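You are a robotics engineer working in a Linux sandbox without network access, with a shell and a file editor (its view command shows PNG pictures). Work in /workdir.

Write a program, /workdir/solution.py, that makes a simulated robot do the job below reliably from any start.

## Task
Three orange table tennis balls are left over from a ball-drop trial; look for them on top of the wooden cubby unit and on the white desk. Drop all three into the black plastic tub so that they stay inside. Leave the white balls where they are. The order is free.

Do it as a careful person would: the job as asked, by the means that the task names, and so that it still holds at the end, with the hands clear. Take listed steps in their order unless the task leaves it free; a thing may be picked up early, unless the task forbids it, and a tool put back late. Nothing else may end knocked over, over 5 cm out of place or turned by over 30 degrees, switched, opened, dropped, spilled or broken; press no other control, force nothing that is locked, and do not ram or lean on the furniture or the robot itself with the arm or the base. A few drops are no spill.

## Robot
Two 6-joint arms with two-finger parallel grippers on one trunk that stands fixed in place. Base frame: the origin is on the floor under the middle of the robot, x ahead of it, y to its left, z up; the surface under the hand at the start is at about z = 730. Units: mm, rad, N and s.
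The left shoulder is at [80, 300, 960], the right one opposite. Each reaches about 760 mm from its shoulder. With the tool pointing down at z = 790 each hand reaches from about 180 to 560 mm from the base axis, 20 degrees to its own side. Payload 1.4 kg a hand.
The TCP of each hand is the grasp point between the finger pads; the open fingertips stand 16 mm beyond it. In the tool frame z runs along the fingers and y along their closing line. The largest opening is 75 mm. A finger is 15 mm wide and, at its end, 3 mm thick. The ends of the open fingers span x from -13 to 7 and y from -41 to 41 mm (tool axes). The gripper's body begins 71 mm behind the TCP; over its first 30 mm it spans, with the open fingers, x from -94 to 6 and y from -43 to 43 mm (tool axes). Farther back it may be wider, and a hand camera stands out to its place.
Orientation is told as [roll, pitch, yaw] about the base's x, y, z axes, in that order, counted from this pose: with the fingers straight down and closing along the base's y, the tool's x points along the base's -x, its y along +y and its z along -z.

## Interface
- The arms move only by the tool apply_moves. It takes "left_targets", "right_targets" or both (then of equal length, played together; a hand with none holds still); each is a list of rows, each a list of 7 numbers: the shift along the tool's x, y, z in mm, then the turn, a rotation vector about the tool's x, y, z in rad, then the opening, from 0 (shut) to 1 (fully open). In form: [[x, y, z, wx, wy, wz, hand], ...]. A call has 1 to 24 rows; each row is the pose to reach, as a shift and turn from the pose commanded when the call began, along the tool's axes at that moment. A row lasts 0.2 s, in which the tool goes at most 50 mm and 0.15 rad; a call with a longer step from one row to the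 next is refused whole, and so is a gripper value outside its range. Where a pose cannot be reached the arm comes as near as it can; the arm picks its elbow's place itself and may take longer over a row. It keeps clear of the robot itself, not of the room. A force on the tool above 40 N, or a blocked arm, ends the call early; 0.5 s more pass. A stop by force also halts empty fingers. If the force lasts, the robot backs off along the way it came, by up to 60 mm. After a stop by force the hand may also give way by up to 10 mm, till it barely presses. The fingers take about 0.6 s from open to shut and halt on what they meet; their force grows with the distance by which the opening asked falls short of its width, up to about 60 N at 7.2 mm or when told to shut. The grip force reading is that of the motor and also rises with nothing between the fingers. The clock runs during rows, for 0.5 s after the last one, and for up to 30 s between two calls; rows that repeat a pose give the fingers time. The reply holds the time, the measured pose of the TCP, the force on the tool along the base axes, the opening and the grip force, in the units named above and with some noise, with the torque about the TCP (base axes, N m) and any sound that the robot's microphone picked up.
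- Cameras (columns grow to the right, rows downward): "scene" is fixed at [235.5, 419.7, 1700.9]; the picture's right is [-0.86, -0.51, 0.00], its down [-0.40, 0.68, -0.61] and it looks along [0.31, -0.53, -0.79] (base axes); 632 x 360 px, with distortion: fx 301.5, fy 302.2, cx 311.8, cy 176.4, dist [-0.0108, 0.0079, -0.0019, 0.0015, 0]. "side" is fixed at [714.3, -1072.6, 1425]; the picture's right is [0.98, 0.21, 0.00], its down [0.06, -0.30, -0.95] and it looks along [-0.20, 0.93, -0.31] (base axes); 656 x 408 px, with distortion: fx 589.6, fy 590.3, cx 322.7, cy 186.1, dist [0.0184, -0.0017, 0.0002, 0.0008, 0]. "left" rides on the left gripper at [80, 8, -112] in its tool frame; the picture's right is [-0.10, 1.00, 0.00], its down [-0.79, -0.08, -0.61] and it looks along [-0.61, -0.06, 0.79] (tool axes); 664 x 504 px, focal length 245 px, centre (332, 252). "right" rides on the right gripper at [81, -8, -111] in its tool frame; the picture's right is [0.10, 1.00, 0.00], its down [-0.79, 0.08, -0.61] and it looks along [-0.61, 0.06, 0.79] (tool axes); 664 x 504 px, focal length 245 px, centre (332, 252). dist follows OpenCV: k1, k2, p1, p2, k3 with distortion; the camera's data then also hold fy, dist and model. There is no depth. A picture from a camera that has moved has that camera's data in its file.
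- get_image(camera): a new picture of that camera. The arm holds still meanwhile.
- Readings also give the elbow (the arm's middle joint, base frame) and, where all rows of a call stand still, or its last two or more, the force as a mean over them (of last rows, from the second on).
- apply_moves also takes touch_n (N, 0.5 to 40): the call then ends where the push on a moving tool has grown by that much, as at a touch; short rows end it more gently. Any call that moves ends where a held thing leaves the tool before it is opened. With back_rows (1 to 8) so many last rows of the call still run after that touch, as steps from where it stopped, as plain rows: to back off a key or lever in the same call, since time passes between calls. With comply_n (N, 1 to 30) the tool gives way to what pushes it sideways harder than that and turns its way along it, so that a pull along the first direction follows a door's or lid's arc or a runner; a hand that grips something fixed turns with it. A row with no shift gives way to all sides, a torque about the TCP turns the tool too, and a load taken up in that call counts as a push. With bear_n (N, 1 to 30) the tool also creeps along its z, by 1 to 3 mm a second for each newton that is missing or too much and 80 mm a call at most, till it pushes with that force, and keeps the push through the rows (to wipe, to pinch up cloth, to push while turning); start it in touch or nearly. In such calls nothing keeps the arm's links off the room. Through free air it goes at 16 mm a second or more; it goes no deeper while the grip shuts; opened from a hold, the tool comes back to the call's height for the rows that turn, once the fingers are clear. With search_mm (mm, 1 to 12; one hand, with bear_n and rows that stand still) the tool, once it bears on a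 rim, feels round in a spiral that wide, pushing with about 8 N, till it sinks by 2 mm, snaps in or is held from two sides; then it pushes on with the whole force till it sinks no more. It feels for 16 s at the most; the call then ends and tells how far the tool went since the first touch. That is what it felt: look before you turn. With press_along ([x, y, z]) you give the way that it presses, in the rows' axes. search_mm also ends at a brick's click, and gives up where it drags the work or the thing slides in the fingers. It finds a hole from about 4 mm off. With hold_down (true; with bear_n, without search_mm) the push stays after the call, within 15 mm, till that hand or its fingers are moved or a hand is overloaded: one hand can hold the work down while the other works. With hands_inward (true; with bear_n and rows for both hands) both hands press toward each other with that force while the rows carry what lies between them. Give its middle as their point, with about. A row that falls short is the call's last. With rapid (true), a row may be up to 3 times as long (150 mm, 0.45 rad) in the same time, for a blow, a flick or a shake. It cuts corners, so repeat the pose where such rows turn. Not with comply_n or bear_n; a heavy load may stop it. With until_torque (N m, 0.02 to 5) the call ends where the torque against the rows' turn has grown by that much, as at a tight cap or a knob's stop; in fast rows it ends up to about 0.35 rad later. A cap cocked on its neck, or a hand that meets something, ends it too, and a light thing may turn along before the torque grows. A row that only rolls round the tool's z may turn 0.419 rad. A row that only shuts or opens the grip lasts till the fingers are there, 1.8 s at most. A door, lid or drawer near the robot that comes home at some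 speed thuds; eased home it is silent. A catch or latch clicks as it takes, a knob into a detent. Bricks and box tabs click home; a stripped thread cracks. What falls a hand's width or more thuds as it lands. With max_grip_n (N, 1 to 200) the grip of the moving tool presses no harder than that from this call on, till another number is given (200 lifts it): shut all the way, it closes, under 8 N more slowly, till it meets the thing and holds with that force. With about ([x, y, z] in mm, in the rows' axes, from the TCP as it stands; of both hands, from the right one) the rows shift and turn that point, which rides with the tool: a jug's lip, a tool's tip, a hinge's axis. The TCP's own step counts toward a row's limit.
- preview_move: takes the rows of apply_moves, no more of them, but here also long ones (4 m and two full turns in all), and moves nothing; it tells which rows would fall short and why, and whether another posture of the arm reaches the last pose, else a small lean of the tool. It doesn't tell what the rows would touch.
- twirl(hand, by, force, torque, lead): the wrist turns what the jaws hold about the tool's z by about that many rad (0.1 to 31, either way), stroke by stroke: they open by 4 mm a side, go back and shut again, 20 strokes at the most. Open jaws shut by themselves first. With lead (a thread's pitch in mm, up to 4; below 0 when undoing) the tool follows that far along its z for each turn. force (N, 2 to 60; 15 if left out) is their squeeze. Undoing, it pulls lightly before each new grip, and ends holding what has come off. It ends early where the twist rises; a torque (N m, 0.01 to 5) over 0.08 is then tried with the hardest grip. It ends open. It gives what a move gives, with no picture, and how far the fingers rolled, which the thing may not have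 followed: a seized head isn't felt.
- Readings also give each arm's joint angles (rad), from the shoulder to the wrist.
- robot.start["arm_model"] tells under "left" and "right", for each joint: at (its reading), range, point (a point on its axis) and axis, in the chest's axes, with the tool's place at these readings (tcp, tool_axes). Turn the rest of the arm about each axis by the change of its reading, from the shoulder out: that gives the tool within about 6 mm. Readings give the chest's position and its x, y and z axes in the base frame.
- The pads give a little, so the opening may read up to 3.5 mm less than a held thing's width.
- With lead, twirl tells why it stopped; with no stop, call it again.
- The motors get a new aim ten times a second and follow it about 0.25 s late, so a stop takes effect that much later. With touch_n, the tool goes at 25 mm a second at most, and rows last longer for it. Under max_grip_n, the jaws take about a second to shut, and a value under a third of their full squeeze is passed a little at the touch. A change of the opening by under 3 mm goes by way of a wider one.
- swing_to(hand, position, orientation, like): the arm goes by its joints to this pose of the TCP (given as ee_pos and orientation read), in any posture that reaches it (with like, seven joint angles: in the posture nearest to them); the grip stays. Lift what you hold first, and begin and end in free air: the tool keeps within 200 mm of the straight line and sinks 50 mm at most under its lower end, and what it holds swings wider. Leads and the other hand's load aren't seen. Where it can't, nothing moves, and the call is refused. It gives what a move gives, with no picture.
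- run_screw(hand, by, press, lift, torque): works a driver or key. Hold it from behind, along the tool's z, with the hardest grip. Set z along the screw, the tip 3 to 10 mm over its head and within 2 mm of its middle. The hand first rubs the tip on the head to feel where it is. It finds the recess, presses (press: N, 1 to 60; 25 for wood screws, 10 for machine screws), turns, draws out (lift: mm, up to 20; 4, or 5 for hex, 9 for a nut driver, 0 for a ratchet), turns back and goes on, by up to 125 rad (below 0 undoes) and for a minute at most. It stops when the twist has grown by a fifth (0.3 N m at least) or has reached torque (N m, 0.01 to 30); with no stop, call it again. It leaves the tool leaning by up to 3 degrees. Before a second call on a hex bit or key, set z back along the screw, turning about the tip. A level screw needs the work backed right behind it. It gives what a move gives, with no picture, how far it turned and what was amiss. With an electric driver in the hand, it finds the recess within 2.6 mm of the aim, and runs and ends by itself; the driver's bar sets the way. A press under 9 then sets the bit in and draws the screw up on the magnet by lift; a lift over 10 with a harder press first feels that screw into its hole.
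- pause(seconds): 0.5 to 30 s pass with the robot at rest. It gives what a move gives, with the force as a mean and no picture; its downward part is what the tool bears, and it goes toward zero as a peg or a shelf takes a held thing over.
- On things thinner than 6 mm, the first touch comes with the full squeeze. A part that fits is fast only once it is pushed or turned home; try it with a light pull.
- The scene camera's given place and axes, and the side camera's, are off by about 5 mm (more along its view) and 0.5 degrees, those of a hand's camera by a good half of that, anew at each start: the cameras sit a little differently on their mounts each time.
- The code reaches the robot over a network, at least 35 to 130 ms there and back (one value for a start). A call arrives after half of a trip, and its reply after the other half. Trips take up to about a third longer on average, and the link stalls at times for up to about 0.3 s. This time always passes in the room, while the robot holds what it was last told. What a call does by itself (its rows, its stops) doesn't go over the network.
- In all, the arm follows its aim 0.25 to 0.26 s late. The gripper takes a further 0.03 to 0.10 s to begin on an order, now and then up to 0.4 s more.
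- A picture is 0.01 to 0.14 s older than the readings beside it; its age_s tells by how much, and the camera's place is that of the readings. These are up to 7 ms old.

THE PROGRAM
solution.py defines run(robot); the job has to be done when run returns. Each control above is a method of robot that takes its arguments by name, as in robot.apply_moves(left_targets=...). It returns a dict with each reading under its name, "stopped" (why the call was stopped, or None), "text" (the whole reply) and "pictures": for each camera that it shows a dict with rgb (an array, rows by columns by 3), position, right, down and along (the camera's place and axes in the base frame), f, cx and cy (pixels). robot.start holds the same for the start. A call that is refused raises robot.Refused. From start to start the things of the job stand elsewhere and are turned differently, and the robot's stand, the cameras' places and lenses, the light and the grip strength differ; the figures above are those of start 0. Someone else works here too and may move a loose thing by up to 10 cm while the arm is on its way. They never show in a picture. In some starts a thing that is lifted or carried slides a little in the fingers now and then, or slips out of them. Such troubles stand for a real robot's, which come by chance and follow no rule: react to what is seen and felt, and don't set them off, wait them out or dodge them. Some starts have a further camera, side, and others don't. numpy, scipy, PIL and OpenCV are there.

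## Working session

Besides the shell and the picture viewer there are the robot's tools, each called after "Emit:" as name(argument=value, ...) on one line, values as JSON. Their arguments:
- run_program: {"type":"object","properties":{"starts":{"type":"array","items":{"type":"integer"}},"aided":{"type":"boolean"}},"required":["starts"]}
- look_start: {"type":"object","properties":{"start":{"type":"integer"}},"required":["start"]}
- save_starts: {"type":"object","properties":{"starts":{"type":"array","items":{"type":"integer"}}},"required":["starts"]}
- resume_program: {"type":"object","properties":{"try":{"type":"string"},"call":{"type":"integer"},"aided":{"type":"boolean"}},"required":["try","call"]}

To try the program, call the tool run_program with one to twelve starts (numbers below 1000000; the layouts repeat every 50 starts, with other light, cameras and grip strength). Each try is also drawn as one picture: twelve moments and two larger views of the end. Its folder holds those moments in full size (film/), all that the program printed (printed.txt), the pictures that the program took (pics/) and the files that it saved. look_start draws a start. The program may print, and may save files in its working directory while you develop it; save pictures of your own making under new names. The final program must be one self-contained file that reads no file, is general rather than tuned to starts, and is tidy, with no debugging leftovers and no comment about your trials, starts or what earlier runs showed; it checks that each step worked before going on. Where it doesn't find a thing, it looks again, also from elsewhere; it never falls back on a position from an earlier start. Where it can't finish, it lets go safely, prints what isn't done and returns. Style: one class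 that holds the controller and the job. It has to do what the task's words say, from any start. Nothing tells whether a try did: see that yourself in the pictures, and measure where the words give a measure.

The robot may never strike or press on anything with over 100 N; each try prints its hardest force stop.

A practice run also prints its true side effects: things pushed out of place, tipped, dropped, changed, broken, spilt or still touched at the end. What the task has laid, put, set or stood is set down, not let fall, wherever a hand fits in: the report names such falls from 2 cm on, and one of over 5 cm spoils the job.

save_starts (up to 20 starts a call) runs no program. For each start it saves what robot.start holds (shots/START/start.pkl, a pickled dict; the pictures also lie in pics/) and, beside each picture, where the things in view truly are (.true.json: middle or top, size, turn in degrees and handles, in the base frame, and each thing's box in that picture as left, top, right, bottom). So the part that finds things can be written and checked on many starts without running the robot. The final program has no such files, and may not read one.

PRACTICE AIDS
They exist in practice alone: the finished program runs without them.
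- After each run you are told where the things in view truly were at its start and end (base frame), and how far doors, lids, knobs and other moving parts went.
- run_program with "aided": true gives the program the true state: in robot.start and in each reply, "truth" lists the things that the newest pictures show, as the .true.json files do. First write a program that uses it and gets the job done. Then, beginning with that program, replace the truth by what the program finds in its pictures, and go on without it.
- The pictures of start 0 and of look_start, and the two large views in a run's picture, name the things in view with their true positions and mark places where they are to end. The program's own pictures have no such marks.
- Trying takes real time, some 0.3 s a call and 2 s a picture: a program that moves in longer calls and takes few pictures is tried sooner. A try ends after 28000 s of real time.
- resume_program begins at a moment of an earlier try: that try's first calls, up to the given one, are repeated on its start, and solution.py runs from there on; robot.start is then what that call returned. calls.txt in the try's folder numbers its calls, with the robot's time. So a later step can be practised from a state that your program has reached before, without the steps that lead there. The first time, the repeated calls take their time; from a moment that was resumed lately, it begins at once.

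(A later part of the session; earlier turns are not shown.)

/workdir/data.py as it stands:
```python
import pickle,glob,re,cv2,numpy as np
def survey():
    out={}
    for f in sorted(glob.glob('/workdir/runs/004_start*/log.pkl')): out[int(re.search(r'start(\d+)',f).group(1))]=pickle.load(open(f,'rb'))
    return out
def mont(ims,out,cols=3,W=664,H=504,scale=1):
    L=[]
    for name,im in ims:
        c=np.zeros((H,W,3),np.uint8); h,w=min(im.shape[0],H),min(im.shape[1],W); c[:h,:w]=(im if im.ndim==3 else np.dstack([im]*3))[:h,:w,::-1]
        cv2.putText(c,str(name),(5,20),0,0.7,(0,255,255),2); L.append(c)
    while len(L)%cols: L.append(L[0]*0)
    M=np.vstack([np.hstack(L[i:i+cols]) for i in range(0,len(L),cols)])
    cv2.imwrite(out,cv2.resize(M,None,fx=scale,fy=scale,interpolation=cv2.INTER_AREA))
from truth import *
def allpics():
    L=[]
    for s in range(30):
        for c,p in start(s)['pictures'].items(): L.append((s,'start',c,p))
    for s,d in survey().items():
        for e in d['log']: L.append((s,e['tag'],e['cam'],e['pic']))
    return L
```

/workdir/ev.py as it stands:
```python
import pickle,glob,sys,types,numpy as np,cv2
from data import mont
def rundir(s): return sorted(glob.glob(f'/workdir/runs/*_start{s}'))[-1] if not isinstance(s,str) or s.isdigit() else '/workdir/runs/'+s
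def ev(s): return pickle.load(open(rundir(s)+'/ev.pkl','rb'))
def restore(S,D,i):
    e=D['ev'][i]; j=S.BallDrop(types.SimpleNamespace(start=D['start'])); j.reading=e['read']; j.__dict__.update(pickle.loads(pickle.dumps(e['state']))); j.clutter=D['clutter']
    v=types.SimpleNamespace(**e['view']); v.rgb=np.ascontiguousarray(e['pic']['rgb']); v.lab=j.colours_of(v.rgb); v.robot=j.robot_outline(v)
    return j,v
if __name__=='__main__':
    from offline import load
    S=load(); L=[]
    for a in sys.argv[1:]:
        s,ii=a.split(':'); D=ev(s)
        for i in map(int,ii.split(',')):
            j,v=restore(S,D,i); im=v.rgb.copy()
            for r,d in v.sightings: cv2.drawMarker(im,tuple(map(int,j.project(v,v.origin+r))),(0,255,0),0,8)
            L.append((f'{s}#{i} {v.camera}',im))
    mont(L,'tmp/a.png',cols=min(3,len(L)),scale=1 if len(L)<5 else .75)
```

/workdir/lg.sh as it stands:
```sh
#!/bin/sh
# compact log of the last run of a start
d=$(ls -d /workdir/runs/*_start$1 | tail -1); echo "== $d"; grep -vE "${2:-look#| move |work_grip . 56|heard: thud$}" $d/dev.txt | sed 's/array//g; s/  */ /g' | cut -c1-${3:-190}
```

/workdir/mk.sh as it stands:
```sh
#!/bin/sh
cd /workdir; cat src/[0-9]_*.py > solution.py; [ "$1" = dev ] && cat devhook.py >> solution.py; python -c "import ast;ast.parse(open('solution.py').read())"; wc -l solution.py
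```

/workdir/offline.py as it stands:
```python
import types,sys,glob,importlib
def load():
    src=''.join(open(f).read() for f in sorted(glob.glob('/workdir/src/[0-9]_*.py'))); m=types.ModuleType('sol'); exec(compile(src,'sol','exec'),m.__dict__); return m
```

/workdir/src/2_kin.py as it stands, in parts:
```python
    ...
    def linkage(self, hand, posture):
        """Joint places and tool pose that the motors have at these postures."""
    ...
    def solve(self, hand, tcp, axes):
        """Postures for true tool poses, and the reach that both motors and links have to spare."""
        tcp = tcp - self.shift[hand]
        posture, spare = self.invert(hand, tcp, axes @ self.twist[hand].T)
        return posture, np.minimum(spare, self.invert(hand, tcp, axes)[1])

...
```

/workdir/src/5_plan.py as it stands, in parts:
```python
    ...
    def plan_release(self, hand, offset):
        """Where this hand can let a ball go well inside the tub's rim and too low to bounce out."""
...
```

Emit:
run_program(starts=[1,3,28,23], aided=true)

```text
start 1: the program ran to its end; ended at 220 s after 111 calls; force stops 0; side effects: none; picture: runs/012_start1/film.png
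truly, at the start (base frame, mm): table tennis ball middle [703.0, -12.0, 1046.0], turned -158.0 degrees; plastic tub middle [638.0, -133.0, 956.0], turned -90.0 degrees; table tennis ball middle [580.0, 106.0, 1046.0], turned 91.0 degrees; table tennis ball middle [350.0, -100.0, 750.0], turned 62.0 degrees; mug middle [350.0, -380.0, 777.0], turned -50.0 degrees; washer middle [369.0, 263.0, 746.0], turned -58.0 degrees; nut middle [385.0, 296.0, 738.0], turned -122.0 degrees; nut middle [388.0, 255.0, 743.0], turned -45.0 degrees; wing nut middle [373.0, 262.0, 741.0], turned -140.0 degrees; nut middle [394.0, 267.0, 738.0], turned 175.0 degrees; bolt middle [379.0, 242.0, 742.0], turned -175.0 degrees; nut middle [419.0, 253.0, 738.0], turned 80.0 degrees; steel dish middle [385.0, 250.0, 740.0], turned -90.0 degrees; washer middle [398.0, 222.0, 746.0], turned 141.0 degrees; nut middle [398.0, 229.0, 742.0], turned -39.0 degrees; washer middle [370.0, 230.0, 740.0], turned 161.0 degrees
truly, at the end (base frame, mm): table tennis ball middle [576.0, -111.0, 912.0], turned -108.0 degrees; plastic tub middle [638.0, -133.0, 956.0], turned -90.0 degrees
truly, parts that move: glue gun power button slides from 0 (shut) to 2 (open) mm: -0 at the start, -0 to -0 on the way, -0 at the end; glue gun trigger slides from 0 (shut) to 7 (open) mm: -0 at the start, -0 to -0 on the way, -0 at the end
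Looking again: a ball is not where it was.
All 3 orange balls are dropped into the tub; 2 are seen lying in it.

start 3: the program ran to its end; ended at 185 s after 86 calls; force stops 0; side effects: none; picture: runs/012_start3/film.png
truly, at the start (base frame, mm): table tennis ball middle [695.0, 75.0, 1046.0], turned -100.0 degrees; plastic tub middle [638.0, -33.0, 956.0], turned -90.0 degrees; table tennis ball middle [676.0, 226.0, 1046.0], turned 89.0 degrees; table tennis ball middle [493.0, -77.0, 750.0], turned -81.0 degrees; mug middle [350.0, -280.0, 777.0], turned -50.0 degrees; washer middle [398.0, 322.0, 746.0], turned 141.0 degrees; nut middle [398.0, 329.0, 742.0], turned -39.0 degrees; bolt middle [379.0, 342.0, 742.0], turned -175.0 degrees; nut middle [383.0, 320.0, 738.0], turned 100.0 degrees; washer middle [370.0, 330.0, 740.0], turned 161.0 degrees; nut middle [388.0, 355.0, 743.0], turned -45.0 degrees; washer middle [369.0, 363.0, 746.0], turned -58.0 degrees; nut middle [419.0, 353.0, 738.0], turned 80.0 degrees; steel dish middle [385.0, 350.0, 740.0], turned -90.0 degrees; wing nut middle [373.0, 362.0, 741.0], turned -140.0 degrees; nut middle [394.0, 367.0, 738.0], turned 175.0 degrees
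truly, at the end (base frame, mm): table tennis ball middle [665.0, -27.0, 912.0], turned -173.0 degrees; plastic tub middle [638.0, -33.0, 956.0], turned -90.0 degrees; table tennis ball middle [592.0, -31.0, 912.0], turned 81.0 degrees; table tennis ball middle [633.0, -2.0, 912.0], turned 112.0 degrees; ball tube cap middle [580.0, -190.0, 868.0], turned -90.0 degrees
truly, parts that move: glue gun trigger slides from 0 (shut) to 7 (open) mm: -0 at the start, -0 to -0 on the way, -0 at the end; glue gun power button slides from 0 (shut) to 2 (open) mm: -0 at the start, -0 to -0 on the way, -0 at the end
All 3 orange balls are dropped into the tub; 3 are seen lying in it.

start 28: the program ran to its end; ended at 1043 s after 325 calls; force stops 2, the hardest at 40 N; side effects: ball is still touched; picture: runs/012_start28/film.png
truly, at the start (base frame, mm): table tennis ball middle [651.0, 149.0, 1046.0], turned -149.0 degrees; plastic tub middle [757.0, 74.0, 956.0], turned -45.0 degrees; table tennis ball middle [570.0, 314.0, 1046.0], turned 146.0 degrees; table tennis ball middle [488.0, -57.0, 750.0], turned -40.0 degrees; nut middle [275.0, 198.0, 738.0], turned -77.0 degrees; nut middle [329.0, 192.0, 738.0], turned 125.0 degrees; nut middle [302.0, 184.0, 738.0], turned -140.0 degrees; nut middle [307.0, 172.0, 743.0], turned 0.0 degrees; washer middle [288.0, 164.0, 746.0], turned -13.0 degrees; wing nut middle [290.0, 166.0, 741.0], turned -95.0 degrees; bolt middle [309.0, 156.0, 742.0], turned -130.0 degrees; nut middle [332.0, 161.0, 742.0], turned 6.0 degrees; washer middle [336.0, 156.0, 746.0], turned -174.0 degrees; steel dish middle [308.0, 166.0, 740.0], turned -45.0 degrees; washer middle [311.0, 142.0, 740.0], turned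 -154.0 degrees; nut middle [328.0, 143.0, 738.0], turned 145.0 degrees
truly, at the end (base frame, mm): table tennis ball middle [331.0, 119.0, 1191.0], turned 179.0 degrees; plastic tub middle [783.0, 73.0, 956.0], turned -40.0 degrees; table tennis ball middle [801.0, 114.0, 912.0], turned 1.0 degrees; washer middle [336.0, 156.0, 746.0], turned -174.0 degrees; washer middle [288.0, 164.0, 746.0], turned -13.0 degrees; bolt middle [309.0, 156.0, 742.0], turned -130.0 degrees; dusting brush middle [644.0, 127.0, 846.0], turned -45.0 degrees; washer middle [311.0, 142.0, 740.0], turned -154.0 degrees; nut middle [328.0, 143.0, 738.0], turned 145.0 degrees
truly, parts that move: glue gun power button slides from 0 (shut) to 2 (open) mm: -0 at the start, -0 to -0 on the way, -0 at the end; glue gun trigger slides from 0 (shut) to 7 (open) mm: -0 at the start, -0 to -0 on the way, -0 at the end
Looking again: the tub is not where it was.
Looking again: the tub is not where it was.
Looking again: the tub is not where it was.
Looking again: a move was stopped: stopped in row 6 (left hand): the force on the tool passed its limit at 40 N (the readings are from after the stop); the commanded pose is now the measured one.
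~^^^^^^^^^^^^^^^^^^^^^^^^^^^^
  File "scipy/spatial/transform/_rotation.pyx", line 1416, in scipy.spatial.transform._rotation.Rotation.from_euler
    return _compile(pattern, flags).match(string)
           ~~~~~~~~^^^^^^^^^^^^^^^^
RecursionError: maximum recursion depth exceeded

start 23: the program ran to its end; ended at 188 s after 90 calls; force stops 0; side effects: none; picture: runs/012_start23/film.png
truly, at the start (base frame, mm): table tennis ball middle [688.0, 0.0, 1046.0], turned -124.0 degrees; plastic tub middle [638.0, -133.0, 956.0], turned -90.0 degrees; table tennis ball middle [599.0, 150.0, 1046.0], turned 37.0 degrees; table tennis ball middle [449.0, -82.0, 750.0], turned 142.0 degrees; mug middle [350.0, -380.0, 777.0], turned -50.0 degrees; washer middle [369.0, 263.0, 746.0], turned -58.0 degrees; nut middle [385.0, 296.0, 738.0], turned -122.0 degrees; nut middle [388.0, 255.0, 743.0], turned -45.0 degrees; nut middle [394.0, 267.0, 738.0], turned 175.0 degrees; wing nut middle [373.0, 262.0, 741.0], turned -140.0 degrees; bolt middle [379.0, 242.0, 742.0], turned -175.0 degrees; nut middle [419.0, 253.0, 738.0], turned 80.0 degrees; steel dish middle [385.0, 250.0, 740.0], turned -90.0 degrees; washer middle [398.0, 222.0, 746.0], turned 141.0 degrees; nut middle [398.0, 229.0, 742.0], turned -39.0 degrees; washer middle [370.0, 230.0, 740.0], turned 161.0 degrees
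truly, at the end (base frame, mm): table tennis ball middle [591.0, -135.0, 912.0], turned -174.0 degrees; plastic tub middle [638.0, -133.0, 956.0], turned -90.0 degrees; table tennis ball middle [665.0, -163.0, 912.0], turned 176.0 degrees; table tennis ball middle [692.0, -112.0, 912.0], turned 4.0 degrees
truly, parts that move: glue gun power button slides from 0 (shut) to 2 (open) mm: -0 at the start, -0 to -0 on the way, -0 at the end; glue gun trigger slides from 0 (shut) to 7 (open) mm: -0 at the start, -0 to -0 on the way, -0 at the end
All 3 orange balls are dropped into the tub; 3 are seen lying in it.
```

```bash
cd /workdir; ./lg.sh 28 'zzz' 175 | grep -v "^$" | grep -vE "look#.*(scene|side)" | awk '/survey/{n++} n>=1' | head -90
```

```text
 9.5 survey balls [([ 569., 309., 1052.]), ([ 651., 148., 1049.]), ([487., -60., 756.])] tub [ 757.2 70.6 1027. ] 46 0.45 twist [([ 0.7, 3.8, -2.1]), ([ 1.4, -1.5, -1.9])]
 9.5 best_grasp left [486.9 -59.6 756.4] q[-40 25 -17 24 -1 2] off[-3. 0. 0.] back[-0.2 0.1 1. ] cost0.04
 24.4 move l [476. -48. 831.] q[-40 35 -10 24 -1 2] err[-0.7 -6.2 8.2] [-0.7 -0.1 0.1] F[-5. 4. -0.] w66.3 
 look#6 left 1
 24.4 sight_ball True shift[ 0.1 13.1 -0.7] intool[ 9.1 -6.8 84.3] truth-model[ 1.1 2.6 -6.4]
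 24.4 get_ready q[-41 23 -16 24 -1 1] spare11 off[-3. 0. 0.] cost0.04 risk0.03 mount[-0.8 -0.8 0.8]
 26.6 move l [477. -65. 803.] q[-42 30 -12 24 -1 1] err[ 0.9 -1.4 1.5] [-0.4 -0.2 -0.3] F[-1. 2. 0.] w66.3 
 look#7 left 1
 26.6 sight_ball True shift[-0.3 14.8 0.1] intool[ 4.9 -0.3 49. ] truth-model[ 1.1 2.6 -6.4]
 28.5 move l [481. -69. 781.] q[-42 27 -14 24 -1 1] err[ 0.1 0.5 -1.5] [ 0.3 -0. -0.2] F[-5. 6. 1.] w66.3 
 look#8 left 1
 28.5 sight_ball True shift[ 0.5 14.4 -1.4] intool[ 0.4 -0.7 23.1] truth-model[ 1.1 2.6 -6.4]
 30.3 move l [484. -72. 761.] q[-42 24 -16 24 -1 1] err[-0.9 1.2 -0.4] [ 0.2 -0. 0.2] F[-10. 9. 2.] w66.3 
 look#9 left 1
 30.3 sight_ball True shift[ 0.5 14.9 -1.2] intool[-3.9 -0.8 4.3] truth-model[ 1.1 2.6 -6.4]
 30.3 trim [-0.9 -0.8 4.3]
 31.7 move l [484. -72. 756.] q[-42 23 -16 24 -1 1] err[-0.2 -0.1 -0.2] [ 0.1 0.1 -0. ] F[-4. 5. 1.] w66.3 
 32.7 move l [484. -73. 756.] q[-42 23 -16 24 -1 1] err[ 0.9 -0.2 -0.4] [ 0.1 -0.1 0. ] F[-6. 6. 1.] w66.3 
 32.7 trim [ 0.7 -0.5 -0.9]
 look#10 left 1
 32.7 sight_ball True shift[ 0.3 15.1 -0.9] intool[-2.5 -0.5 -0.5] truth-model[ 1.1 2.6 -6.4]
 36.2 work_grip l 0 -> w38.3 f12.7
 38.7 move l [476. -64. 828.] q[-42 33 -9 25 -1 1] err[ 0.5 -0.1 -3.8] [ 0.2 0.1 -0.1] F[ 6. -5. -0.] w38.3 
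 look#11 left 0
 38.7 check_hold held [-1.1 -0.3 -1.2]
 45.6 move l [ 612. 59. 1149.] q[-29 66 5 82 -21 -1] err[ 1.3 3.3 -2.4] [ 0.4 1.2 -0.1] F[ 4. -3. 2.] w38.3 
 47.4 move l [ 667. 36. 1089.] q[-28 51 0 82 -20 -1] err[-0.6 -0.6 4.5] [-0.4 -0.4 0. ] F[-2. 2. -1.] w38.3 
 look#12 left 1
 47.4 check_hold held [-0.8 0.5 -2.7]
 47.4 sight_tub False shift[ 0.3 15.1 -0.9]
 47.4 !! SETBACK in deliver: the tub is not where it was
 52.3 move l [ 456. 85. 1200.] q[-29 80 35 57 0 0] err[ 2. -0.1 1.5] [-0.7 -1. 0.7] F[ 3. -1. 1.] w38.4 
 56.6 move l [ 275. 300. 1060.] q[ 0 104 20 15 0 0] err[0.1 1.9 1.8] [-0.2 0.3 -0.4] F[ 3. -1. 2.] w38.4 
 59.5 move r [ 275. -300. 1060.] q[ 0 104 20 15 0 0] err[2.7 0.7 3.8] [-0.5 -1.6 0.2] F[-0. 1. -1.] w74.7 
 look#13 left 0
 look#14 right 1
 63.2 move l [ 360. 300. 1210.] q[ 0 102 45 50 0 0] err[ 2.7 -0.8 -8.8] [ 0.5 1.8 -0.5] F[-1. 0. -3.] w38.4 
 65.6 move r [ 360. -300. 1210.] q[ 0 102 45 50 0 0] err[ 1.5 -1.5 -7.2] [ 0.5 1.7 -0.2] F[0. 1. 1.] w74.7 
 look#15 left 2
 look#16 right 1
 65.6 survey balls [([ 652., 158., 1051.]), ([ 563., 327., 1054.])] tub [ 756.4 83.1 1028.5] 45 0.47 twist [([ 0.9, 4. , -2.5]), ([ 1.1, -1.5, -1.6])]
 73.2 move l [ 568. 213. 1183.] q[-15 76 24 66 -17 0] err[-2.7 2.3 9.8] [-0.5 -0.7 0.1] F[-2. 2. -0.] w38.4 
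 76.5 move l [ 670. 45. 1107.] q[-31 48 2 85 -34 0] err[ 1.4 1.8 -0.6] [ 0.4 0.3 -0.3] F[-6. 4. -1.] w38.4 
 76.5 move l [ 670. 45. 1107.] q[-31 48 2 85 -34 0] err[ 1.4 1.8 -0.6] [ 0.4 0.3 -0.3] F[-6. 4. -1.] w38.4 
 look#19 left 1
 76.5 check_hold held [-1.1 0.6 -4.2]
 76.5 sight_tub False shift[-3. 10.7 -6. ]
 78.5 move l [ 700. 46. 1077.] q[-29 41 0 86 -32 -1] err[1.5 1.2 4.1] [ 0.2 -0.4 0.8] F[-4. 3. -1.] w38.4 
 80.1 move l [ 719. 47. 1057.] q[-28 35 0 87 -31 -1] err[-0.3 -0. -0.5] [-0.1 -0.2 0. ] F[-13. 8. -3.] w38.4 
 80.1 trim [-0.5 -0. 0.3]
 81.5 send heard: thud
 81.5 work_grip l 56.0 -> w56.4 f0.1
 83.8 move l [ 671. 45. 1108.] q[-31 49 1 87 -34 -1] err[ 2.8 -1.7 -4.8] [ 0.3 0.8 -0.6] F[ 8. -4. 2.] w56.4 
 87.8 move l [ 681. 51. 1119.] q[-28 47 8 80 -34 -34] err[-2.5 -0.9 3.1] [-0.1 -0.7 -0.1] F[-1. 0. -1.] w75.4 
 91.8 move l [ 685. 63. 1140.] q[-26 47 14 76 -34 -61] err[-0.7 2.1 0.9] [-0.1 0.1 0.4] F[-6. 3. -3.] w75.4 
 91.8 move l [ 685. 63. 1140.] q[-26 47 14 76 -34 -61] err[-0.7 2.1 0.9] [-0.1 0.1 0.4] F[-6. 3. -3.] w75.4 
 95.5 move l [ 687. 79. 1159.] q[-24 47 19 72 -34 -82] err[ 1.4 -0.3 -0.3] [ 0.1 -0.3 -0.2] F[-7. 3. -3.] w75.4 
 99.5 move l [ 688. 95. 1174.] q[-23 46 23 70 -34 -99] err[ 1.6 -0.4 -5.9] [-0. 0.5 0.2] F[-2. 0. -0.] w75.4 
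 99.5 move l [ 688. 95. 1174.] q[-23 46 23 70 -34 -99] err[ 1.6 -0.4 -5.9] [-0. 0.5 0.2] F[-2. 0. -0.] w75.4 
 99.5 move l [ 688. 95. 1174.] q[-23 46 23 70 -34 -99] err[ 1.6 -0.4 -5.9] [-0. 0.5 0.2] F[-2. 0. -0.] w75.4 
 look#20 left 4
 104.3 move l [ 638. 93. 1187.] q[-24 55 28 66 -28 -82] err[-1.7 3.4 3.2] [-0.5 -0.1 0.5] F[ 9. -4. 6.] w75.4 
 108.3 move l [ 564. 102. 1206.] q[-24 66 34 61 -21 -60] err[ 0.8 -3.4 1.7] [-0.2 -0.3 0.1] F[ 3. -2. 2.] w75.4 
 108.3 move l [ 564. 102. 1206.] q[-24 66 34 61 -21 -60] err[ 0.8 -3.4 1.7] [-0.2 -0.3 0.1] F[ 3. -2. 2.] w75.4 
 112.4 move l [ 467. 125. 1223.] q[-25 79 41 56 -12 -33] err[-0.7 0.2 2.6] [ 0. -0.2 -0.3] F[ 3. -1. 4.] w75.4 
 116.8 move l [ 341. 169. 1230.] q[-25 96 51 50 0 0] err[-0.8 0.8 2.2] [-0.1 -0.7 0.2] F[ 2. -2. 4.] w75.4 
 116.8 move l [ 341. 169. 1230.] q[-25 96 51 50 0 0] err[-0.8 0.8 2.2] [-0.1 -0.7 0.2] F[ 2. -2. 4.] w75.4 
 116.8 move l [ 341. 169. 1230.] q[-25 96 51 50 0 0] err[-0.8 0.8 2.2] [-0.1 -0.7 0.2] F[ 2. -2. 4.] w75.4 
 116.8 count_in_tub = 1
 116.8 best_grasp left [ 563.4 327.3 1054.2] q[ 1 71 11 47 -2 0] off[-2. 0. 4.] back[-0.4 -0. 0.9] cost0.10
 125.1 move l [ 531. 315. 1125.] q[ 1 73 25 47 -2 0] err[-1.5 1.2 -8.3] [ 0.2 1.4 -0.8] F[-3. -0. -1.] w62.0 
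 look#21 left 2
 125.1 sight_ball True shift[-4. 10.8 -5. ] intool[ 9.4 -0.8 67.8] truth-model[ 6.6 -13.3 -8.2]
 125.1 get_ready q[ 1 69 12 46 -2 1] spare45 off[-2. 0. 4.] cost0.10 risk0.02 mount[-0.8 -0.8 0.8]
 127.1 move l [ 543. 315. 1104.] q[ 1 71 21 46 -2 0] err[-1.1 2.1 -1.9] [-0.1 1. 0.3] F[-5. 0. -3.] w62.0 
 look#22 left 2
 127.1 sight_ball True shift[-5.1 13.9 -4.3] intool[ 8.6 -5.2 49.8] truth-model[ 6.6 -13.3 -8.2]
 129.0 move l [ 553. 313. 1084.] q[ 0 70 17 46 -3 0] err[ 2.6 -2.6 3.2] [-0. -0.8 -0.1] F[1. 0. 2.] w62.0 
 look#23 left 2
 129.0 sight_ball True shift[-5.9 15.1 -4.6] intool[ 9.6 1.4 30. ] truth-model[ 6.6 -13.3 -8.2]
 130.9 move l [ 564. 312. 1064.] q[ 0 69 13 46 -3 0] err[-0.7 -1. 3.7] [ 0.2 -0.4 0. ] F[-0. -1. 2.] w62.0 
 look#24 left 3
 130.9 sight_ball True shift[-6.5 14.4 -4. ] intool[ 1.7 1.6 11.5] truth-model[ 6.6 -13.3 -8.2]
 132.5 move l [ 561. 312. 1066.] q[ 0 69 13 46 -3 0] err[ 2.1 -0.9 -2. ] [-0.2 -0.2 -0.2] F[-0. -0. 1.] w62.0 
 132.5 trim [0.2 1.1 5.1]
 133.5 move l [ 566. 312. 1060.] q[ 0 68 12 46 -3 0] err[-2.7 0.5 1.5] [0. 0.2 0.1] F[-1. 0. 2.] w62.0 
 133.5 trim [-0.8 0.4 2.9]
 134.4 move l [ 565. 312. 1059.] q[ 0 68 12 46 -3 0] err[-0.1 -0.1 -1.5] [ 0. 0.2 -0.1] F[ 0. -1. 1.] w62.0 
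 135.4 move l [ 567. 313. 1059.] q[ 0 68 12 46 -3 0] err[ 0.1 -0. -0.2] [ 0. -0. -0.] F[0. 0. 1.] w62.0 
 135.4 trim [-0. 0. -1.4]
```

```bash
cd /workdir && ./lg.sh 28 'zzz' 150 | grep -vE "look#.*(scene|side|right)|sight_ball|trim" | uniq | awk '/135.4/{f=1} f' | awk '/Traceback/{exit} {print}' | head -64; ./lg.sh 28 | grep -c move
```

```text
 135.4 move l [ 567. 313. 1059.] q[ 0 68 12 46 -3 0] err[ 0.1 -0. -0.2] [ 0. -0. -0.] F[0. 0. 1.] w62.0 
 look#25 left 2
 139.0 work_grip l 0 -> w38.9 f14.9
 141.3 move l [ 538. 311. 1125.] q[ 0 71 26 46 -3 0] err[0.7 1.3 0. ] [-0. 0. -0.] F[-0. -0. -2.] w38.9 
 look#26 left 1
 141.3 check_hold held [-2.5 -0.1 2.3]
 147.8 move l [ 622. 65. 1152.] q[-28 64 7 81 -22 -1] err[-0.5 0.4 -0.1] [ 0.9 0.3 -0.1] F[ 2. -1. 3.] w38.9 
 149.5 move l [ 678. 43. 1092.] q[-28 49 2 82 -21 -1] err[-0.3 2.6 -1.2] [0.6 0.2 0.6] F[-7. 3. -2.] w38.9 
 look#27 left 1
 149.5 check_hold held [-3.2 -0.3 2.2]
 149.5 sight_tub False shift[-6.9 13.2 -3.9]
 149.5 !! SETBACK in deliver: the tub is not where it was
 154.3 move l [ 459. 91. 1200.] q[-28 80 35 57 0 0] err[2.8 1.7 1.2] [-1.1 -1.1 0.3] F[ 1. -1. -0.] w38.9 
 158.7 move l [ 275. 300. 1060.] q[ 0 104 20 15 0 0] err[-1.4 -0.1 0.9] [-0.4 0.1 -0.7] F[ 3. -1. 2.] w38.9 
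 161.1 move r [ 275. -300. 1060.] q[ 0 104 20 15 0 0] err[1.6 1.8 3. ] [-0.2 -1.3 0.5] F[ 2. -1. 3.] w74.7 
 look#28 left 0
 164.7 move l [ 360. 300. 1210.] q[ 0 102 45 50 0 0] err[ 0.7 3. -8.3] [0.5 1.8 0.4] F[-1. 1. -3.] w38.9 
 167.1 move r [ 360. -300. 1210.] q[ 0 102 45 50 0 0] err[ 2.2 -3. -4.3] [ 0. 1.6 -0.4] F[-3. -1. -3.] w74.7 
 look#30 left 1
 167.1 survey balls [([ 646., 158., 1053.])] tub [ 751.5 83.2 1028.5] 45 0.47 twist [([ 1.1, 3.9, -2.4]), ([ 1. , -1.4, -1.5])]
 174.7 move l [ 561. 214. 1176.] q[-13 77 24 64 -10 0] err[ 0.6 -1.4 8.4] [-0.4 -1. -0.4] F[-5. 1. -4.] w38.9 
 178.0 move l [ 675. 45. 1094.] q[-28 50 2 81 -21 -1] err[-1.1 -0.1 0.2] [0.2 0.5 0.1] F[-6. 4. -2.] w38.9 
 look#34 left 1
 178.0 check_hold held [-2.4 -0.1 4.1]
 178.0 sight_tub False shift[-8.4 11.2 -5.7]
 180.1 move l [ 704. 41. 1064.] q[-26 42 0 82 -19 -2] err[2.1 2.5 3.5] [ 0.3 -0.3 0.2] F[ 3. -2. 1.] w38.9 
 181.7 move l [ 723. 38. 1044.] q[-26 36 1 82 -19 -1] err[ 0.8 -2.2 1.6] [-0.3 -0.7 0.3] F[-8. 3. -1.] w38.9 
 183.0 work_grip l 56.0 -> w55.6 f0.1
 185.4 move l [ 676. 43. 1095.] q[-28 50 1 83 -21 -2] err[ 0.3 -0.7 -6.6] [ 0.3 1. -0.6] F[ 7. -4. 2.] w55.6 
 189.1 move l [ 680. 50. 1109.] q[-26 49 8 78 -25 -34] err[-0.7 1.2 4. ] [-0.5 -0.7 0.1] F[-3. 1. -1.] w74.7 
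 192.4 move l [ 684. 62. 1133.] q[-25 48 14 75 -28 -60] err[0.6 0.1 0.3] [ 0.1 -0.3 -0.3] F[-7. 3. -3.] w74.7 
 195.8 move l [ 687. 78. 1155.] q[-24 48 18 72 -31 -81] err[-0.4 0.1 2.8] [-0.4 -0.1 0.1] F[-8. 4. -4.] w74.7 
 199.1 move l [ 688. 95. 1174.] q[-23 47 22 70 -34 -99] err[ 0.3 -1. -6.4] [ 0.6 1. -0. ] F[-11. 4. -7.] w74.7 
 look#35 left 4
 203.3 move l [ 636. 93. 1187.] q[-23 56 27 66 -27 -80] err[1.8 3.7 1.4] [-0.7 -0.6 1.1] F[ 5. -3. 3.] w74.7 
 206.9 move l [ 560. 103. 1206.] q[-24 67 34 61 -20 -58] err[-1.3 -2.2 -0.6] [ 0.2 0.1 -0.5] F[-3. 2. -4.] w74.7 
 210.5 move l [ 460. 127. 1221.] q[-25 80 41 56 -11 -32] err[-0.7 0.8 3. ] [-0. 0. 0.1] F[-1. 0. -3.] w74.7 
 214.2 move l [ 341. 169. 1230.] q[-25 96 51 50 0 0] err[-0.1 -0.2 3.1] [-0.5 -0.7 -0. ] F[ 2. -2. 3.] w74.7 
 214.2 count_in_tub = 1
 214.2 best_grasp left [ 645.9 157.8 1052.9] q[-19 54 8 61 -18 -8] off[-2. 0. 4.] back[-0.6 -0. 0.8] cost0.16
 221.7 move l [ 608. 145. 1115.] q[-21 62 17 61 -19 -9] err[ -3.7 1.8 -11.1] [ 1. 1.5 -0.6] F[-4. 1. -1.] w63.0 
 look#36 left 1
 221.7 get_ready q[-19 56 8 61 -18 -9] spare27 off[-2. 0. 4.] cost0.16 risk0.03 mount[-0.8 -1.5 1.5]
 223.3 move l [ 614. 146. 1102.] q[-20 61 14 60 -19 -10] err[ 0.9 -0. 3.3] [-0.1 -0.3 -0.2] F[-5. 2. -1.] w63.0 
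 look#37 left 1
 225.3 move l [ 627. 146. 1086.] q[-20 59 12 61 -19 -10] err[ 0.2 -0.1 1.8] [-0. -0.5 0.4] F[-2. 0. 1.] w63.0 
 look#38 left 1
 227.2 move l [ 641. 146. 1067.] q[-19 56 9 61 -18 -9] err[-1.8 0.7 -0.7] [-0.2 0.1 0.4] F[-3. 1. 0.] w63.0 
 look#39 left 2
 228.7 move l [ 644. 147. 1063.] q[-19 55 9 60 -18 -10] err[ 2.5 -0. -1.6] [0.2 0.2 0.1] F[-0. -0. 0.] w63.0 
 look#40 left 2
 232.2 work_grip l 0 -> w39.1 f14.1
 234.6 move l [ 606. 145. 1121.] q[-21 61 19 60 -20 -11] err[ 1.7 -1.8 -1. ] [ 0.3 -0.4 -0.8] F[ 2. 0. -2.] w39.1 
 look#41 left 0
 234.6 check_hold held [-2.9 0.5 1.9]
 240.1 move l [ 671. 43. 1098.] q[-27 51 2 82 -19 -3] err[-2.7 2.8 3.2] [-0.4 0.4 0.3] F[ 5. -2. 3.] w39.1 
 look#42 left 0
 240.1 check_hold held [-4. 2.3 3.7]
 240.1 sight_tub False shift[ -2.9 12.1 -10.7]
 240.1 !! SETBACK in deliver: the tub is not where it was
 245.1 move l [ 460. 94. 1200.] q[-27 80 35 57 0 0] err[ 2.3 -4.5 2.5] [-0.6 -0.9 0.5] F[ 2. -2. 2.] w39.1 
 249.6 move l [ 275. 300. 1060.] q[ 0 104 20 15 0 0] err[-0.9 3.9 2.5] [ 0.1 -0. -0.5] F[ 2. -1. 3.] w39.1 
 252.0 move r [ 275. -300. 1060.] q[ 0 104 20 15 0 0] err[-0.3 2. 1.3] [-0.2 -1.2 0.3] F[ 2. -0. 3.] w74.7 
 look#43 left 0
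984
```

View /workdir/runs/012_start28/film.png

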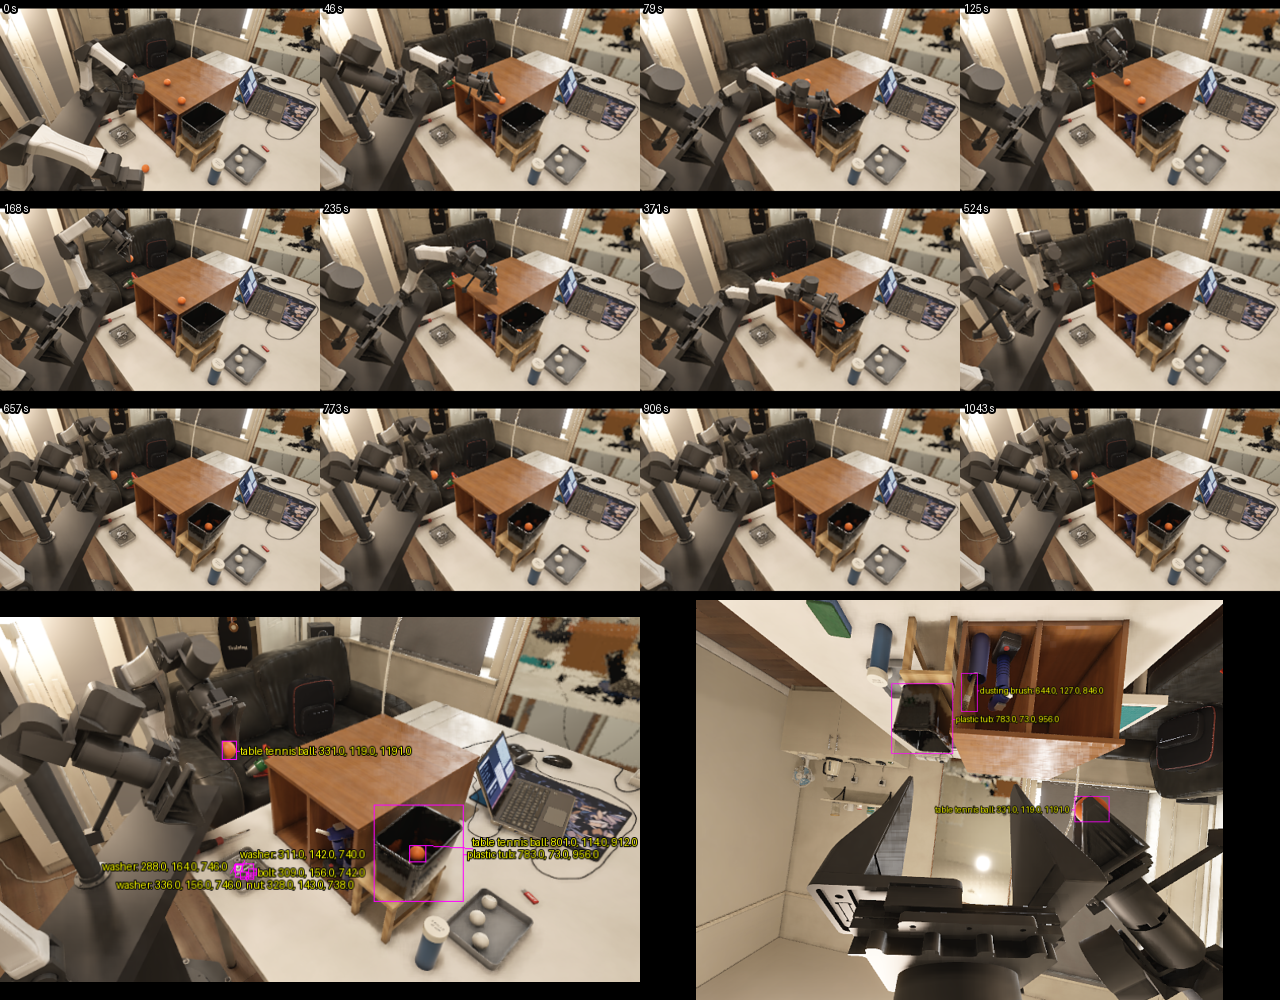

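```bash
cd /workdir && ./lg.sh 28 'zzz' 160 | grep -vE "look#.*(scene|side|right)|sight_ball|trim| move r" | uniq | awk '/252.0|249.6/{f=1} f' | awk '/Traceback/{exit} {print}' | head -34;  ./lg.sh 28 'zzz' 160 | grep -B3 -A6 Traceback | cut -c1-150
```

```text
 249.6 move l [ 275. 300. 1060.] q[ 0 104 20 15 0 0] err[-0.9 3.9 2.5] [ 0.1 -0. -0.5] F[ 2. -1. 3.] w39.1 
 look#43 left 0
 255.6 move l [ 360. 300. 1210.] q[ 0 102 45 50 0 0] err[ 1.8 0. -5.7] [ 0.4 1.5 -0.5] F[-2. -0. -4.] w39.1 
 look#45 left 0
 258.0 survey balls [] tub [ 750.5 79. 1024. ] 45 0.33 twist [([ 0.7, 5.1, -1.5]), ([ 1. , -1.5, -1.6])]
 266.5 move l [ 494. 252. 1213.] q[ -7 83 37 58 -6 -13] err[0.2 2.7 0.8] [0.1 0.1 0.2] F[-3. 2. -5.] w39.1 
 271.1 move l [ 582. 196. 1206.] q[-13 69 32 66 -10 -24] err[-0.8 0.2 3.6] [-0.1 -0.2 0. ] F[-5. 2. -6.] w39.1 
 275.6 move l [ 636. 145. 1195.] q[-17 59 28 72 -13 -32] err[0.4 0.1 2. ] [ 0. -0.3 0.1] F[-6. 2. -4.] w39.1 
 280.0 move l [ 671. 102. 1179.] q[-20 51 25 76 -16 -38] err[ 1.1 -0.1 1.5] [ 0.1 -0.2 -0.1] F[-7. 3. -3.] w39.1 
 284.6 move l [ 692. 68. 1167.] q[-22 44 23 80 -18 -42] err[0.1 0.9 2.1] [ 0.1 -0.2 -0.1] F[-6. 4. -3.] w39.1 
 288.7 move l [ 705. 40. 1155.] q[-24 40 21 82 -19 -46] err[-0.1 -0.9 -1.5] [-0.3 0. 0.2] F[-13. 7. -6.] w39.1 
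 293.3 move l [ 713. 17. 1143.] q[-26 36 19 84 -21 -49] err[ 2.8 -0.8 -3.9] [0.1 0.4 0.1] F[ 5. -2. 3.] w39.1 
 297.4 move l [ 717. -1. 1135.] q[-27 32 18 86 -22 -52] err[-1. 0.1 1.6] [ 0.3 -0.2 0. ] F[-8. 5. -3.] w39.1 
 look#49 left 0
 297.4 check_hold held None
 297.4 sight_tub False shift[ -2.9 12.1 -10.7]
 302.2 move l [ 719. -8. 1141.] q[-27 32 17 89 -19 -52] err[ 0.2 -1.1 -0.5] [-0.2 0. 0.4] F[-9. 5. -3.] w39.1 
 306.3 move l [ 720. -15. 1146.] q[-26 31 17 91 -16 -53] err[ 1.8 2.1 -2.2] [ 0. 0.2 -0.1] F[ 5. -2. 2.] w39.1 
 310.5 move l [ 722. -20. 1150.] q[-26 30 16 93 -13 -53] err[ 2.1 0.4 -11.3] [0.5 1. 0.4] F[ 7. -4. 2.] w39.1 
 314.5 move l [ 723. -23. 1147.] q[-26 30 16 93 -12 -53] err[-0.8 1.1 5.2] [-0.2 -0.5 -0.2] F[ 7. -3. 2.] w39.1 
 318.0 move l [ 721. -26. 1155.] q[-26 30 16 95 -10 -54] err[-0.7 0.9 5.3] [-0.3 -0.4 0. ] F[ 6. -2. 1.] w39.1 
 322.4 move l [ 720. -30. 1163.] q[-26 29 16 97 -8 -54] err[-3.1 0.3 10.8] [-0.5 -1.1 -0. ] F[-10. 6. -3.] w39.1 
 325.9 move l [ 719. -32. 1169.] q[-26 29 16 98 -7 -54] err[ 0.7 -0.8 -5.2] [0.6 0.6 0.1] F[-12. 5. -3.] w39.1 
 329.4 move l [ 720. -34. 1165.] q[-25 28 16 98 -6 -55] err[-0.3 0. 2.9] [-0.2 -0.4 0. ] F[-8. 3. -2.] w39.1 
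 333.2 move l [ 719. -38. 1168.] q[-25 28 16 100 -4 -55] err[-0.5 -0.5 1.1] [-0.1 0.1 -0.1] F[ 0. -0. 1.] w39.1 
 337.7 move l [ 718. -41. 1169.] q[-25 27 15 101 -2 -55] err[-0.3 -0.7 -0.9] [ 0.1 0.2 -0. ] F[ 2. -1. 1.] w39.1 
 342.3 move l [ 716. -45. 1171.] q[-25 26 15 102 0 -56] err[ 4.1 -0.6 -15.7] [0.6 1.3 0. ] F[ 7. -4. 1.] w39.1 
 346.3 move l [ 717. -47. 1165.] q[-25 26 15 102 1 -56] err[-0.6 0.6 1.9] [-0.1 0.1 -0.1] F[-6. 3. -1.] w39.1 
 350.2 move l [ 714. -47. 1173.] q[-25 26 15 104 2 -56] err[ 3.6 -1.6 -16.4] [0.5 1.6 0.1] F[-12. 5. -4.] w39.1 
 354.0 move l [ 716. -50. 1163.] q[-25 25 14 103 3 -56] err[-2.6 0.8 8.1] [-0.5 -0.9 -0.1] F[-22. 10. -7.] w39.1 
 356.5 !! SETBACK in send: a move was stopped: stopped in row 10 (left hand): the force on the tool passed its limit at 40 N (the readings are from after the st
 361.7 move l [ 717. -54. 1127.] q[-25 25 12 96 3 -56] err[-1.2 1.4 10. ] [-0.8 -1.6 0.2] F[11. -6. 2.] w39.1 
 364.9 move l [ 716. -53. 1129.] q[-25 26 12 96 3 -56] err[-0.8 -0.2 3.9] [-0.2 -0.4 0. ] F[ 4. -2. -1.] w39.1 
 367.6 move l [ 716. -53. 1122.] q[-25 26 12 94 3 -56] err[ 0. -0.2 0.1] [ 0.1 0.1 -0.1] F[ 2. -0. -0.] w39.1 
1034.2 move l [ 332. 111. 1200.] q[-35 98 41 50 0 0] err[-0. -0. 0.] [-0. -0. 0.] F[-0. 0. 0.] w38.6 
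1038.4 move l [ 332. 111. 1200.] q[-35 98 41 50 0 0] err[-0. -0. 0.] [-0. -0. 0.] F[ 0. 0. -0.] w38.6 
1042.6 move l [ 332. 111. 1200.] q[-35 98 41 50 0 0] err[-0. -0. 0.] [-0.1 0. -0.1] F[-0. -0. 1.] w38.6 
Traceback (most recent call last):
 File "solution.py", line 1313, in run
 try: j.run()
 ~~~~~^^
 File "solution.py", line 1255, in run
 self.work()
 ~~~~~~~~~^^
```

```bash
cd /workdir && ./mk.sh >/dev/null; export OMP_NUM_THREADS=1; python - <<'E'
from lagfit import *
D=ev('012_start28')
for i in (45,49):
    j,v=restore(S,D,i); print(i,np.degrees(Ro.from_matrix(j.twist['left']).as_rotvec()),j.held,j.shift['left'],j.tub)
j,v=restore(S,D,49); T=j.twist['left'].copy(); j.twist['left']=Ro.from_rotvec(np.radians([.7,5.1,-1.5])).as_matrix()
r=j.plan_release('left',j.held['left']); print(r)
for T_ in (j.twist['left'],T):
  j.twist['left']=T_
  for s in (70,28,0): q,sp=j.solve('left',r.tcp+s*r.back,r.axes); print(np.degrees(q).round(),sp, j.linkage('left',q).tcp)
E
python ev.py 012_start28:12,19,42,49,35,45
```

```text
45 [ 0.7  5.1 -1.5] {'left': array([-4. ,  0. ,  3.7]), 'right': None} [ -2.9  12.1 -10.7] namespace(centre=array([ 751.5,   83.2, 1028.5]), yaw=np.float64(0.7853981633974483), score=np.float32(0.46772575))
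49 [ 0.9  5.4 -1.6] {'left': array([-4. ,  0. ,  3.7]), 'right': None} [ -2.9  12.1 -10.7] namespace(centre=array([ 750.5,   79. , 1024. ]), yaw=np.float64(0.7771975511965976), score=np.float32(0.334978))
namespace(tcp=array([ 711.8,   45.9, 1044.9]), axes=array([[-0.2,  0.1,  1. ],
       [ 0. ,  1. , -0.1],
       [-1. ,  0. , -0.2]]), back=array([-0.7,  0.1,  0.7]), cost=np.float64(0.6449558159726764))
[-28.  52.   2.  83. -21.  -1.] 31.347897172229466 [ 666.3   40.4 1105.6]
[-27.  44.   1.  83. -20.  -1.] 20.546331706315186 [ 695.4   36.4 1075.6]
[-27.  38.   1.  83. -19.  -1.] 11.530312966576275 [ 714.8   33.8 1055.6]
[-27.  30.  21.  79.  28. -52.] -63.71036177488247 [ 616.7 -104.4 1116.9]
[-26.  26.  18.  78.  29. -52.] -77.10435148651061 [ 632.7 -103.  1085.8]
[-26.  24.  15.  78.  29. -52.] -87.47889021503897 [ 641.9 -101.6 1065.4]
```

```bash
cd /workdir && for s in 1 3 23; do ./lg.sh $s 'look#| move |work_grip|heard: thud$|trim|get_ready' 165 | awk '/sight_ball/{l=$0; if(!f){print; f=1}; next} {f=0; print}'; done
```

```text
== /workdir/runs/012_start1
 9.5 survey balls [([ 586., 108., 1043.]), ([ 710., -12., 1043.]), ([352., -97., 747.])] tub [ 642.3 -133.4 1019.5] 180 0.50 twist [([-2. , -2.5, -2.2]), ([-0.5, -0.
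 9.5 best_grasp right [352.2 -97.3 746.7] q[ 35 46 -38 -1 0 -3] off[-2. 0. 4.] back[0. 0. 1.] cost0.16
 27.4 sight_ball True shift[ 2.3 1.3 -4.3] intool[ 5. 5.1 77.5] truth-model[-2.2 -2.7 3.3]
 42.2 check_hold held [-3.3 -0.1 2.3]
 51.8 check_hold held [-4.3 -0.8 2.1]
 51.8 sight_tub True shift[ 2.4 2.5 -4.6]
 71.6 count_in_tub = 1
 71.6 best_grasp right [ 586. 107.5 1043.4] q[38 39 17 62 0 -2] off[-2. 0. 4.] back[-0.5 -0.4 0.8] cost0.20
 80.3 sight_ball True shift[ 2.9 0.8 -5.6] intool[12.2 -1.6 68.2] truth-model[-6. -1.5 2.6]
 103.4 survey balls [([ 585., 104., 1042.]), ([ 708., -13., 1043.])] tub [ 643.3 -134.4 1018. ] 0 0.46 twist [([-1.8, -2.3, -2.4]), ([-0.5, -0.9, 2.5])]
 103.4 best_grasp right [ 708.1 -13.4 1042.7] q[ 17 34 4 80 -31 -8] off[-3. 0. 0.] back[-0.3 -0.4 0.9] cost0.46
 116.2 sight_ball True shift[ 1.8 -4.6 -4.7] intool[64.3 3.1 49.1] truth-model[-5.1 1.4 3.3]
 129.4 check_hold held None
 136.3 check_hold held None
 136.3 sight_tub True shift[ 6.3 -0.1 -6.2]
 153.4 count_in_tub = 2
 153.4 best_grasp left [ 584.7 103.7 1042. ] q[-20 68 -2 60 2 3] off[-2. 0. 4.] back[-0.6 0.2 0.8] cost0.21
 161.1 sight_ball True shift[-0.4 -2.7 3.2] intool[25.3 2.7 69.5] truth-model[-4.7 2.3 4. ]
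 174.8 check_hold held [-0.5 -0. 2.8]
 180.0 check_hold held [ 0. -0.4 2. ]
 180.0 sight_tub True shift[-4.3 -3.9 3. ]
 203.4 count_in_tub = 2
 203.4 best_grasp None
 215.6 survey balls [] tub [ 647.1 -136.6 1016.5] 180 0.43 twist [([-1.9, -2.4, -2.2]), ([-0.2, -0.8, 2.1])]
 215.6 best_grasp None
== /workdir/runs/012_start3
 9.9 survey balls [([ 675., 229., 1049.]), ([ 693., 78., 1049.]), ([490., -72., 754.])] tub [ 636.2 -29. 1025.5] -1 0.50 twist [([-1.2, 0.5, -0.2]), ([-0.8, 2.9, -2.
 9.9 best_grasp right [490. -71.9 754. ] q[ 31 48 -62 54 11 10] off[-3. 0. 0.] back[-0.5 -0.2 0.8] cost0.12
 28.6 sight_ball True shift[-0. -2.4 -7.3] intool[16.6 6.7 66.3] truth-model[ 3. -5.1 -4. ]
 43.5 check_hold held [-1.2 0.7 0. ]
 54.1 check_hold held [-2.1 0.4 1.2]
 54.1 sight_tub True shift[ 5.1 -1.9 -9.9]
 75.0 count_in_tub = 1
 75.0 best_grasp left [ 674.6 228.9 1049. ] q[-8 51 11 58 -4 -3] off[-2. 0. 4.] back[-0.6 0. 0.8] cost0.18
 83.7 sight_ball True shift[-3.5 0.4 -0.7] intool[25.2 3.2 76.3] truth-model[ 1.4 -2.9 -3. ]
 98.8 check_hold held [-12. -0.8 16.9]
 104.7 check_hold held [-4.7 -0. 1.8]
 104.7 sight_tub True shift[-6.5 3.5 1.3]
 130.4 count_in_tub = 2
 130.4 best_grasp right [ 693.5 78.2 1049.5] q[ 28 29 6 86 -15 1] off[-3. 0. 0.] back[-0.4 -0.4 0.8] cost0.59
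 141.0 sight_ball True shift[ 8.2 -5.1 -14.6] intool[52.5 1. 42.2] truth-model[ 1.5 -3.2 -3.5]
 153.2 check_hold held [-5.9 0.3 -0.8]
 161.7 check_hold held [-6.3 -0.1 -0.5]
 161.7 sight_tub True shift[ 3.8 3.2 -10.3]
 183.1 count_in_tub = 3
== /workdir/runs/012_start23
 9.8 survey balls [([ 604., 145., 1045.]), ([ 689., -6., 1048.]), ([449., -88., 751.])] tub [ 639.6 -137.6 1022.5] 0 0.57 twist [([-0.3, 2.5, 2.2]), ([-1.1, -1.4, -0
 9.8 best_grasp right [448.7 -88. 750.8] q[ 29 51 -46 28 4 5] off[-2. 0. 4.] back[-0.3 -0.1 0.9] cost0.16
 27.8 sight_ball True shift[-5.1 -5.5 4.4] intool[ 7.2 5.9 80.2] truth-model[ 0.3 6. -0.8]
 46.6 check_hold held [-0.1 -0. 1.5]
 59.8 check_hold held [-0.5 -0.1 2.4]
 59.8 sight_tub True shift[-4.1 -2.7 4.5]
 84.9 count_in_tub = 1
 84.9 best_grasp left [ 604.4 145. 1044.6] q[-15 69 -3 65 1 -2] off[-2. 0. 4.] back[-0.6 0.2 0.8] cost0.21
 93.9 sight_ball True shift[ 7.7 -3.5 -12.7] intool[24.5 0.4 58.3] truth-model[-5.4 5. 1.4]
 109.5 check_hold held [-0.7 -0.2 4. ]
 115.6 check_hold held [-0.8 0.2 3.5]
 115.6 sight_tub True shift[ 6.1 0.5 -15.9]
 138.9 count_in_tub = 2
 138.9 best_grasp right [ 688.6 -5.8 1047.7] q[ 17 32 5 79 -38 -7] off[-3. 0. 0.] back[-0.3 -0.4 0.9] cost0.47
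 147.4 sight_ball True shift[-8. -8.5 4. ] intool[48.9 0.2 51.5] truth-model[-0.6 5.8 -1.7]
 159.3 check_hold held [-13.1 1.5 17.2]
 167.4 check_hold held [-1.8 -0.4 -2.2]
 167.4 sight_tub True shift[-5.2 -2.8 3.5]
 185.8 count_in_tub = 3
```

```bash
cd /workdir && ./lg.sh 1 'zzz' 150 | awk '/ 80.3 /{f=1} f' | head -16; for s in 1 3 23; do ./lg.sh $s 'zzz' | grep -B1 -E "held (None|\[-1[23])" | grep look; done
```

```text
 80.3 move r [ 545. 75. 1102.] q[38 51 20 62 0 -2] err[-4.8 -0.1 -9.1] [-0.2 1.4 -0.1] F[-9. -8. -6.] w62.3 
 look#14 right 2
 80.3 sight_ball True shift[ 2.9 0.8 -5.6] intool[12.2 -1.6 68.2] truth-model[-6. -1.5 2.6]
 80.3 get_ready q[38 39 17 62 0 -2] spare7 off[-2. 0. 4.] cost0.20 risk0.05 mount[ 2.2 0. -3. ]
 82.5 move r [ 557. 86. 1086.] q[38 47 20 62 0 -2] err[1. 1.8 1.4] [ 0.3 -0.1 0.3] F[-7. -5. -3.] w62.3 
 look#15 right 2
 82.5 sight_ball True shift[ 4.1 2.1 -5.4] intool[20.4 -1.4 44.4] truth-model[-6. -1.5 2.6]
 84.5 move r [ 566. 93. 1070.] q[38 44 18 62 0 -2] err[-1.1 0.8 1.8] [ 0. -0.3 0.2] F[-8. -7. -4.] w62.3 
 look#16 right 2
 84.5 sight_ball True shift[ 4.1 2.1 -5.4] intool[10.7 -1.3 28.7] truth-model[-6. -1.5 2.6]
 86.3 move r [ 577. 102. 1052.] q[38 40 17 62 0 -2] err[-2.2 -0.6 -4. ] [-0.5 0.5 0.2] F[-7. -5. -2.] w62.3 
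 look#17 right 2
 86.3 !! SETBACK in sight_ball: a ball is not where it was
 89.3 move r [ 541. 75. 1105.] q[38 51 22 61 0 -2] err[2.6 2.3 0.8] [ 0.6 -0.8 0.1] F[7. 4. 3.] w62.3 
 92.1 move l [ 275. 300. 1060.] q[ 0 104 20 15 0 0] err[1.8 0.3 2.8] [ 0.5 -1.5 0. ] F[ 0. -1. -1.] w74.9 
 97.3 move r [ 275. -300. 1060.] q[ 0 104 20 15 0 0] err[-2.2 -2.2 4.9] [-0.2 -0.2 -0.2] F[2. 1. 2.] w75.0 
 look#25 right 3
 look#26 right 4
 look#19 left 1
 look#24 right 0
```

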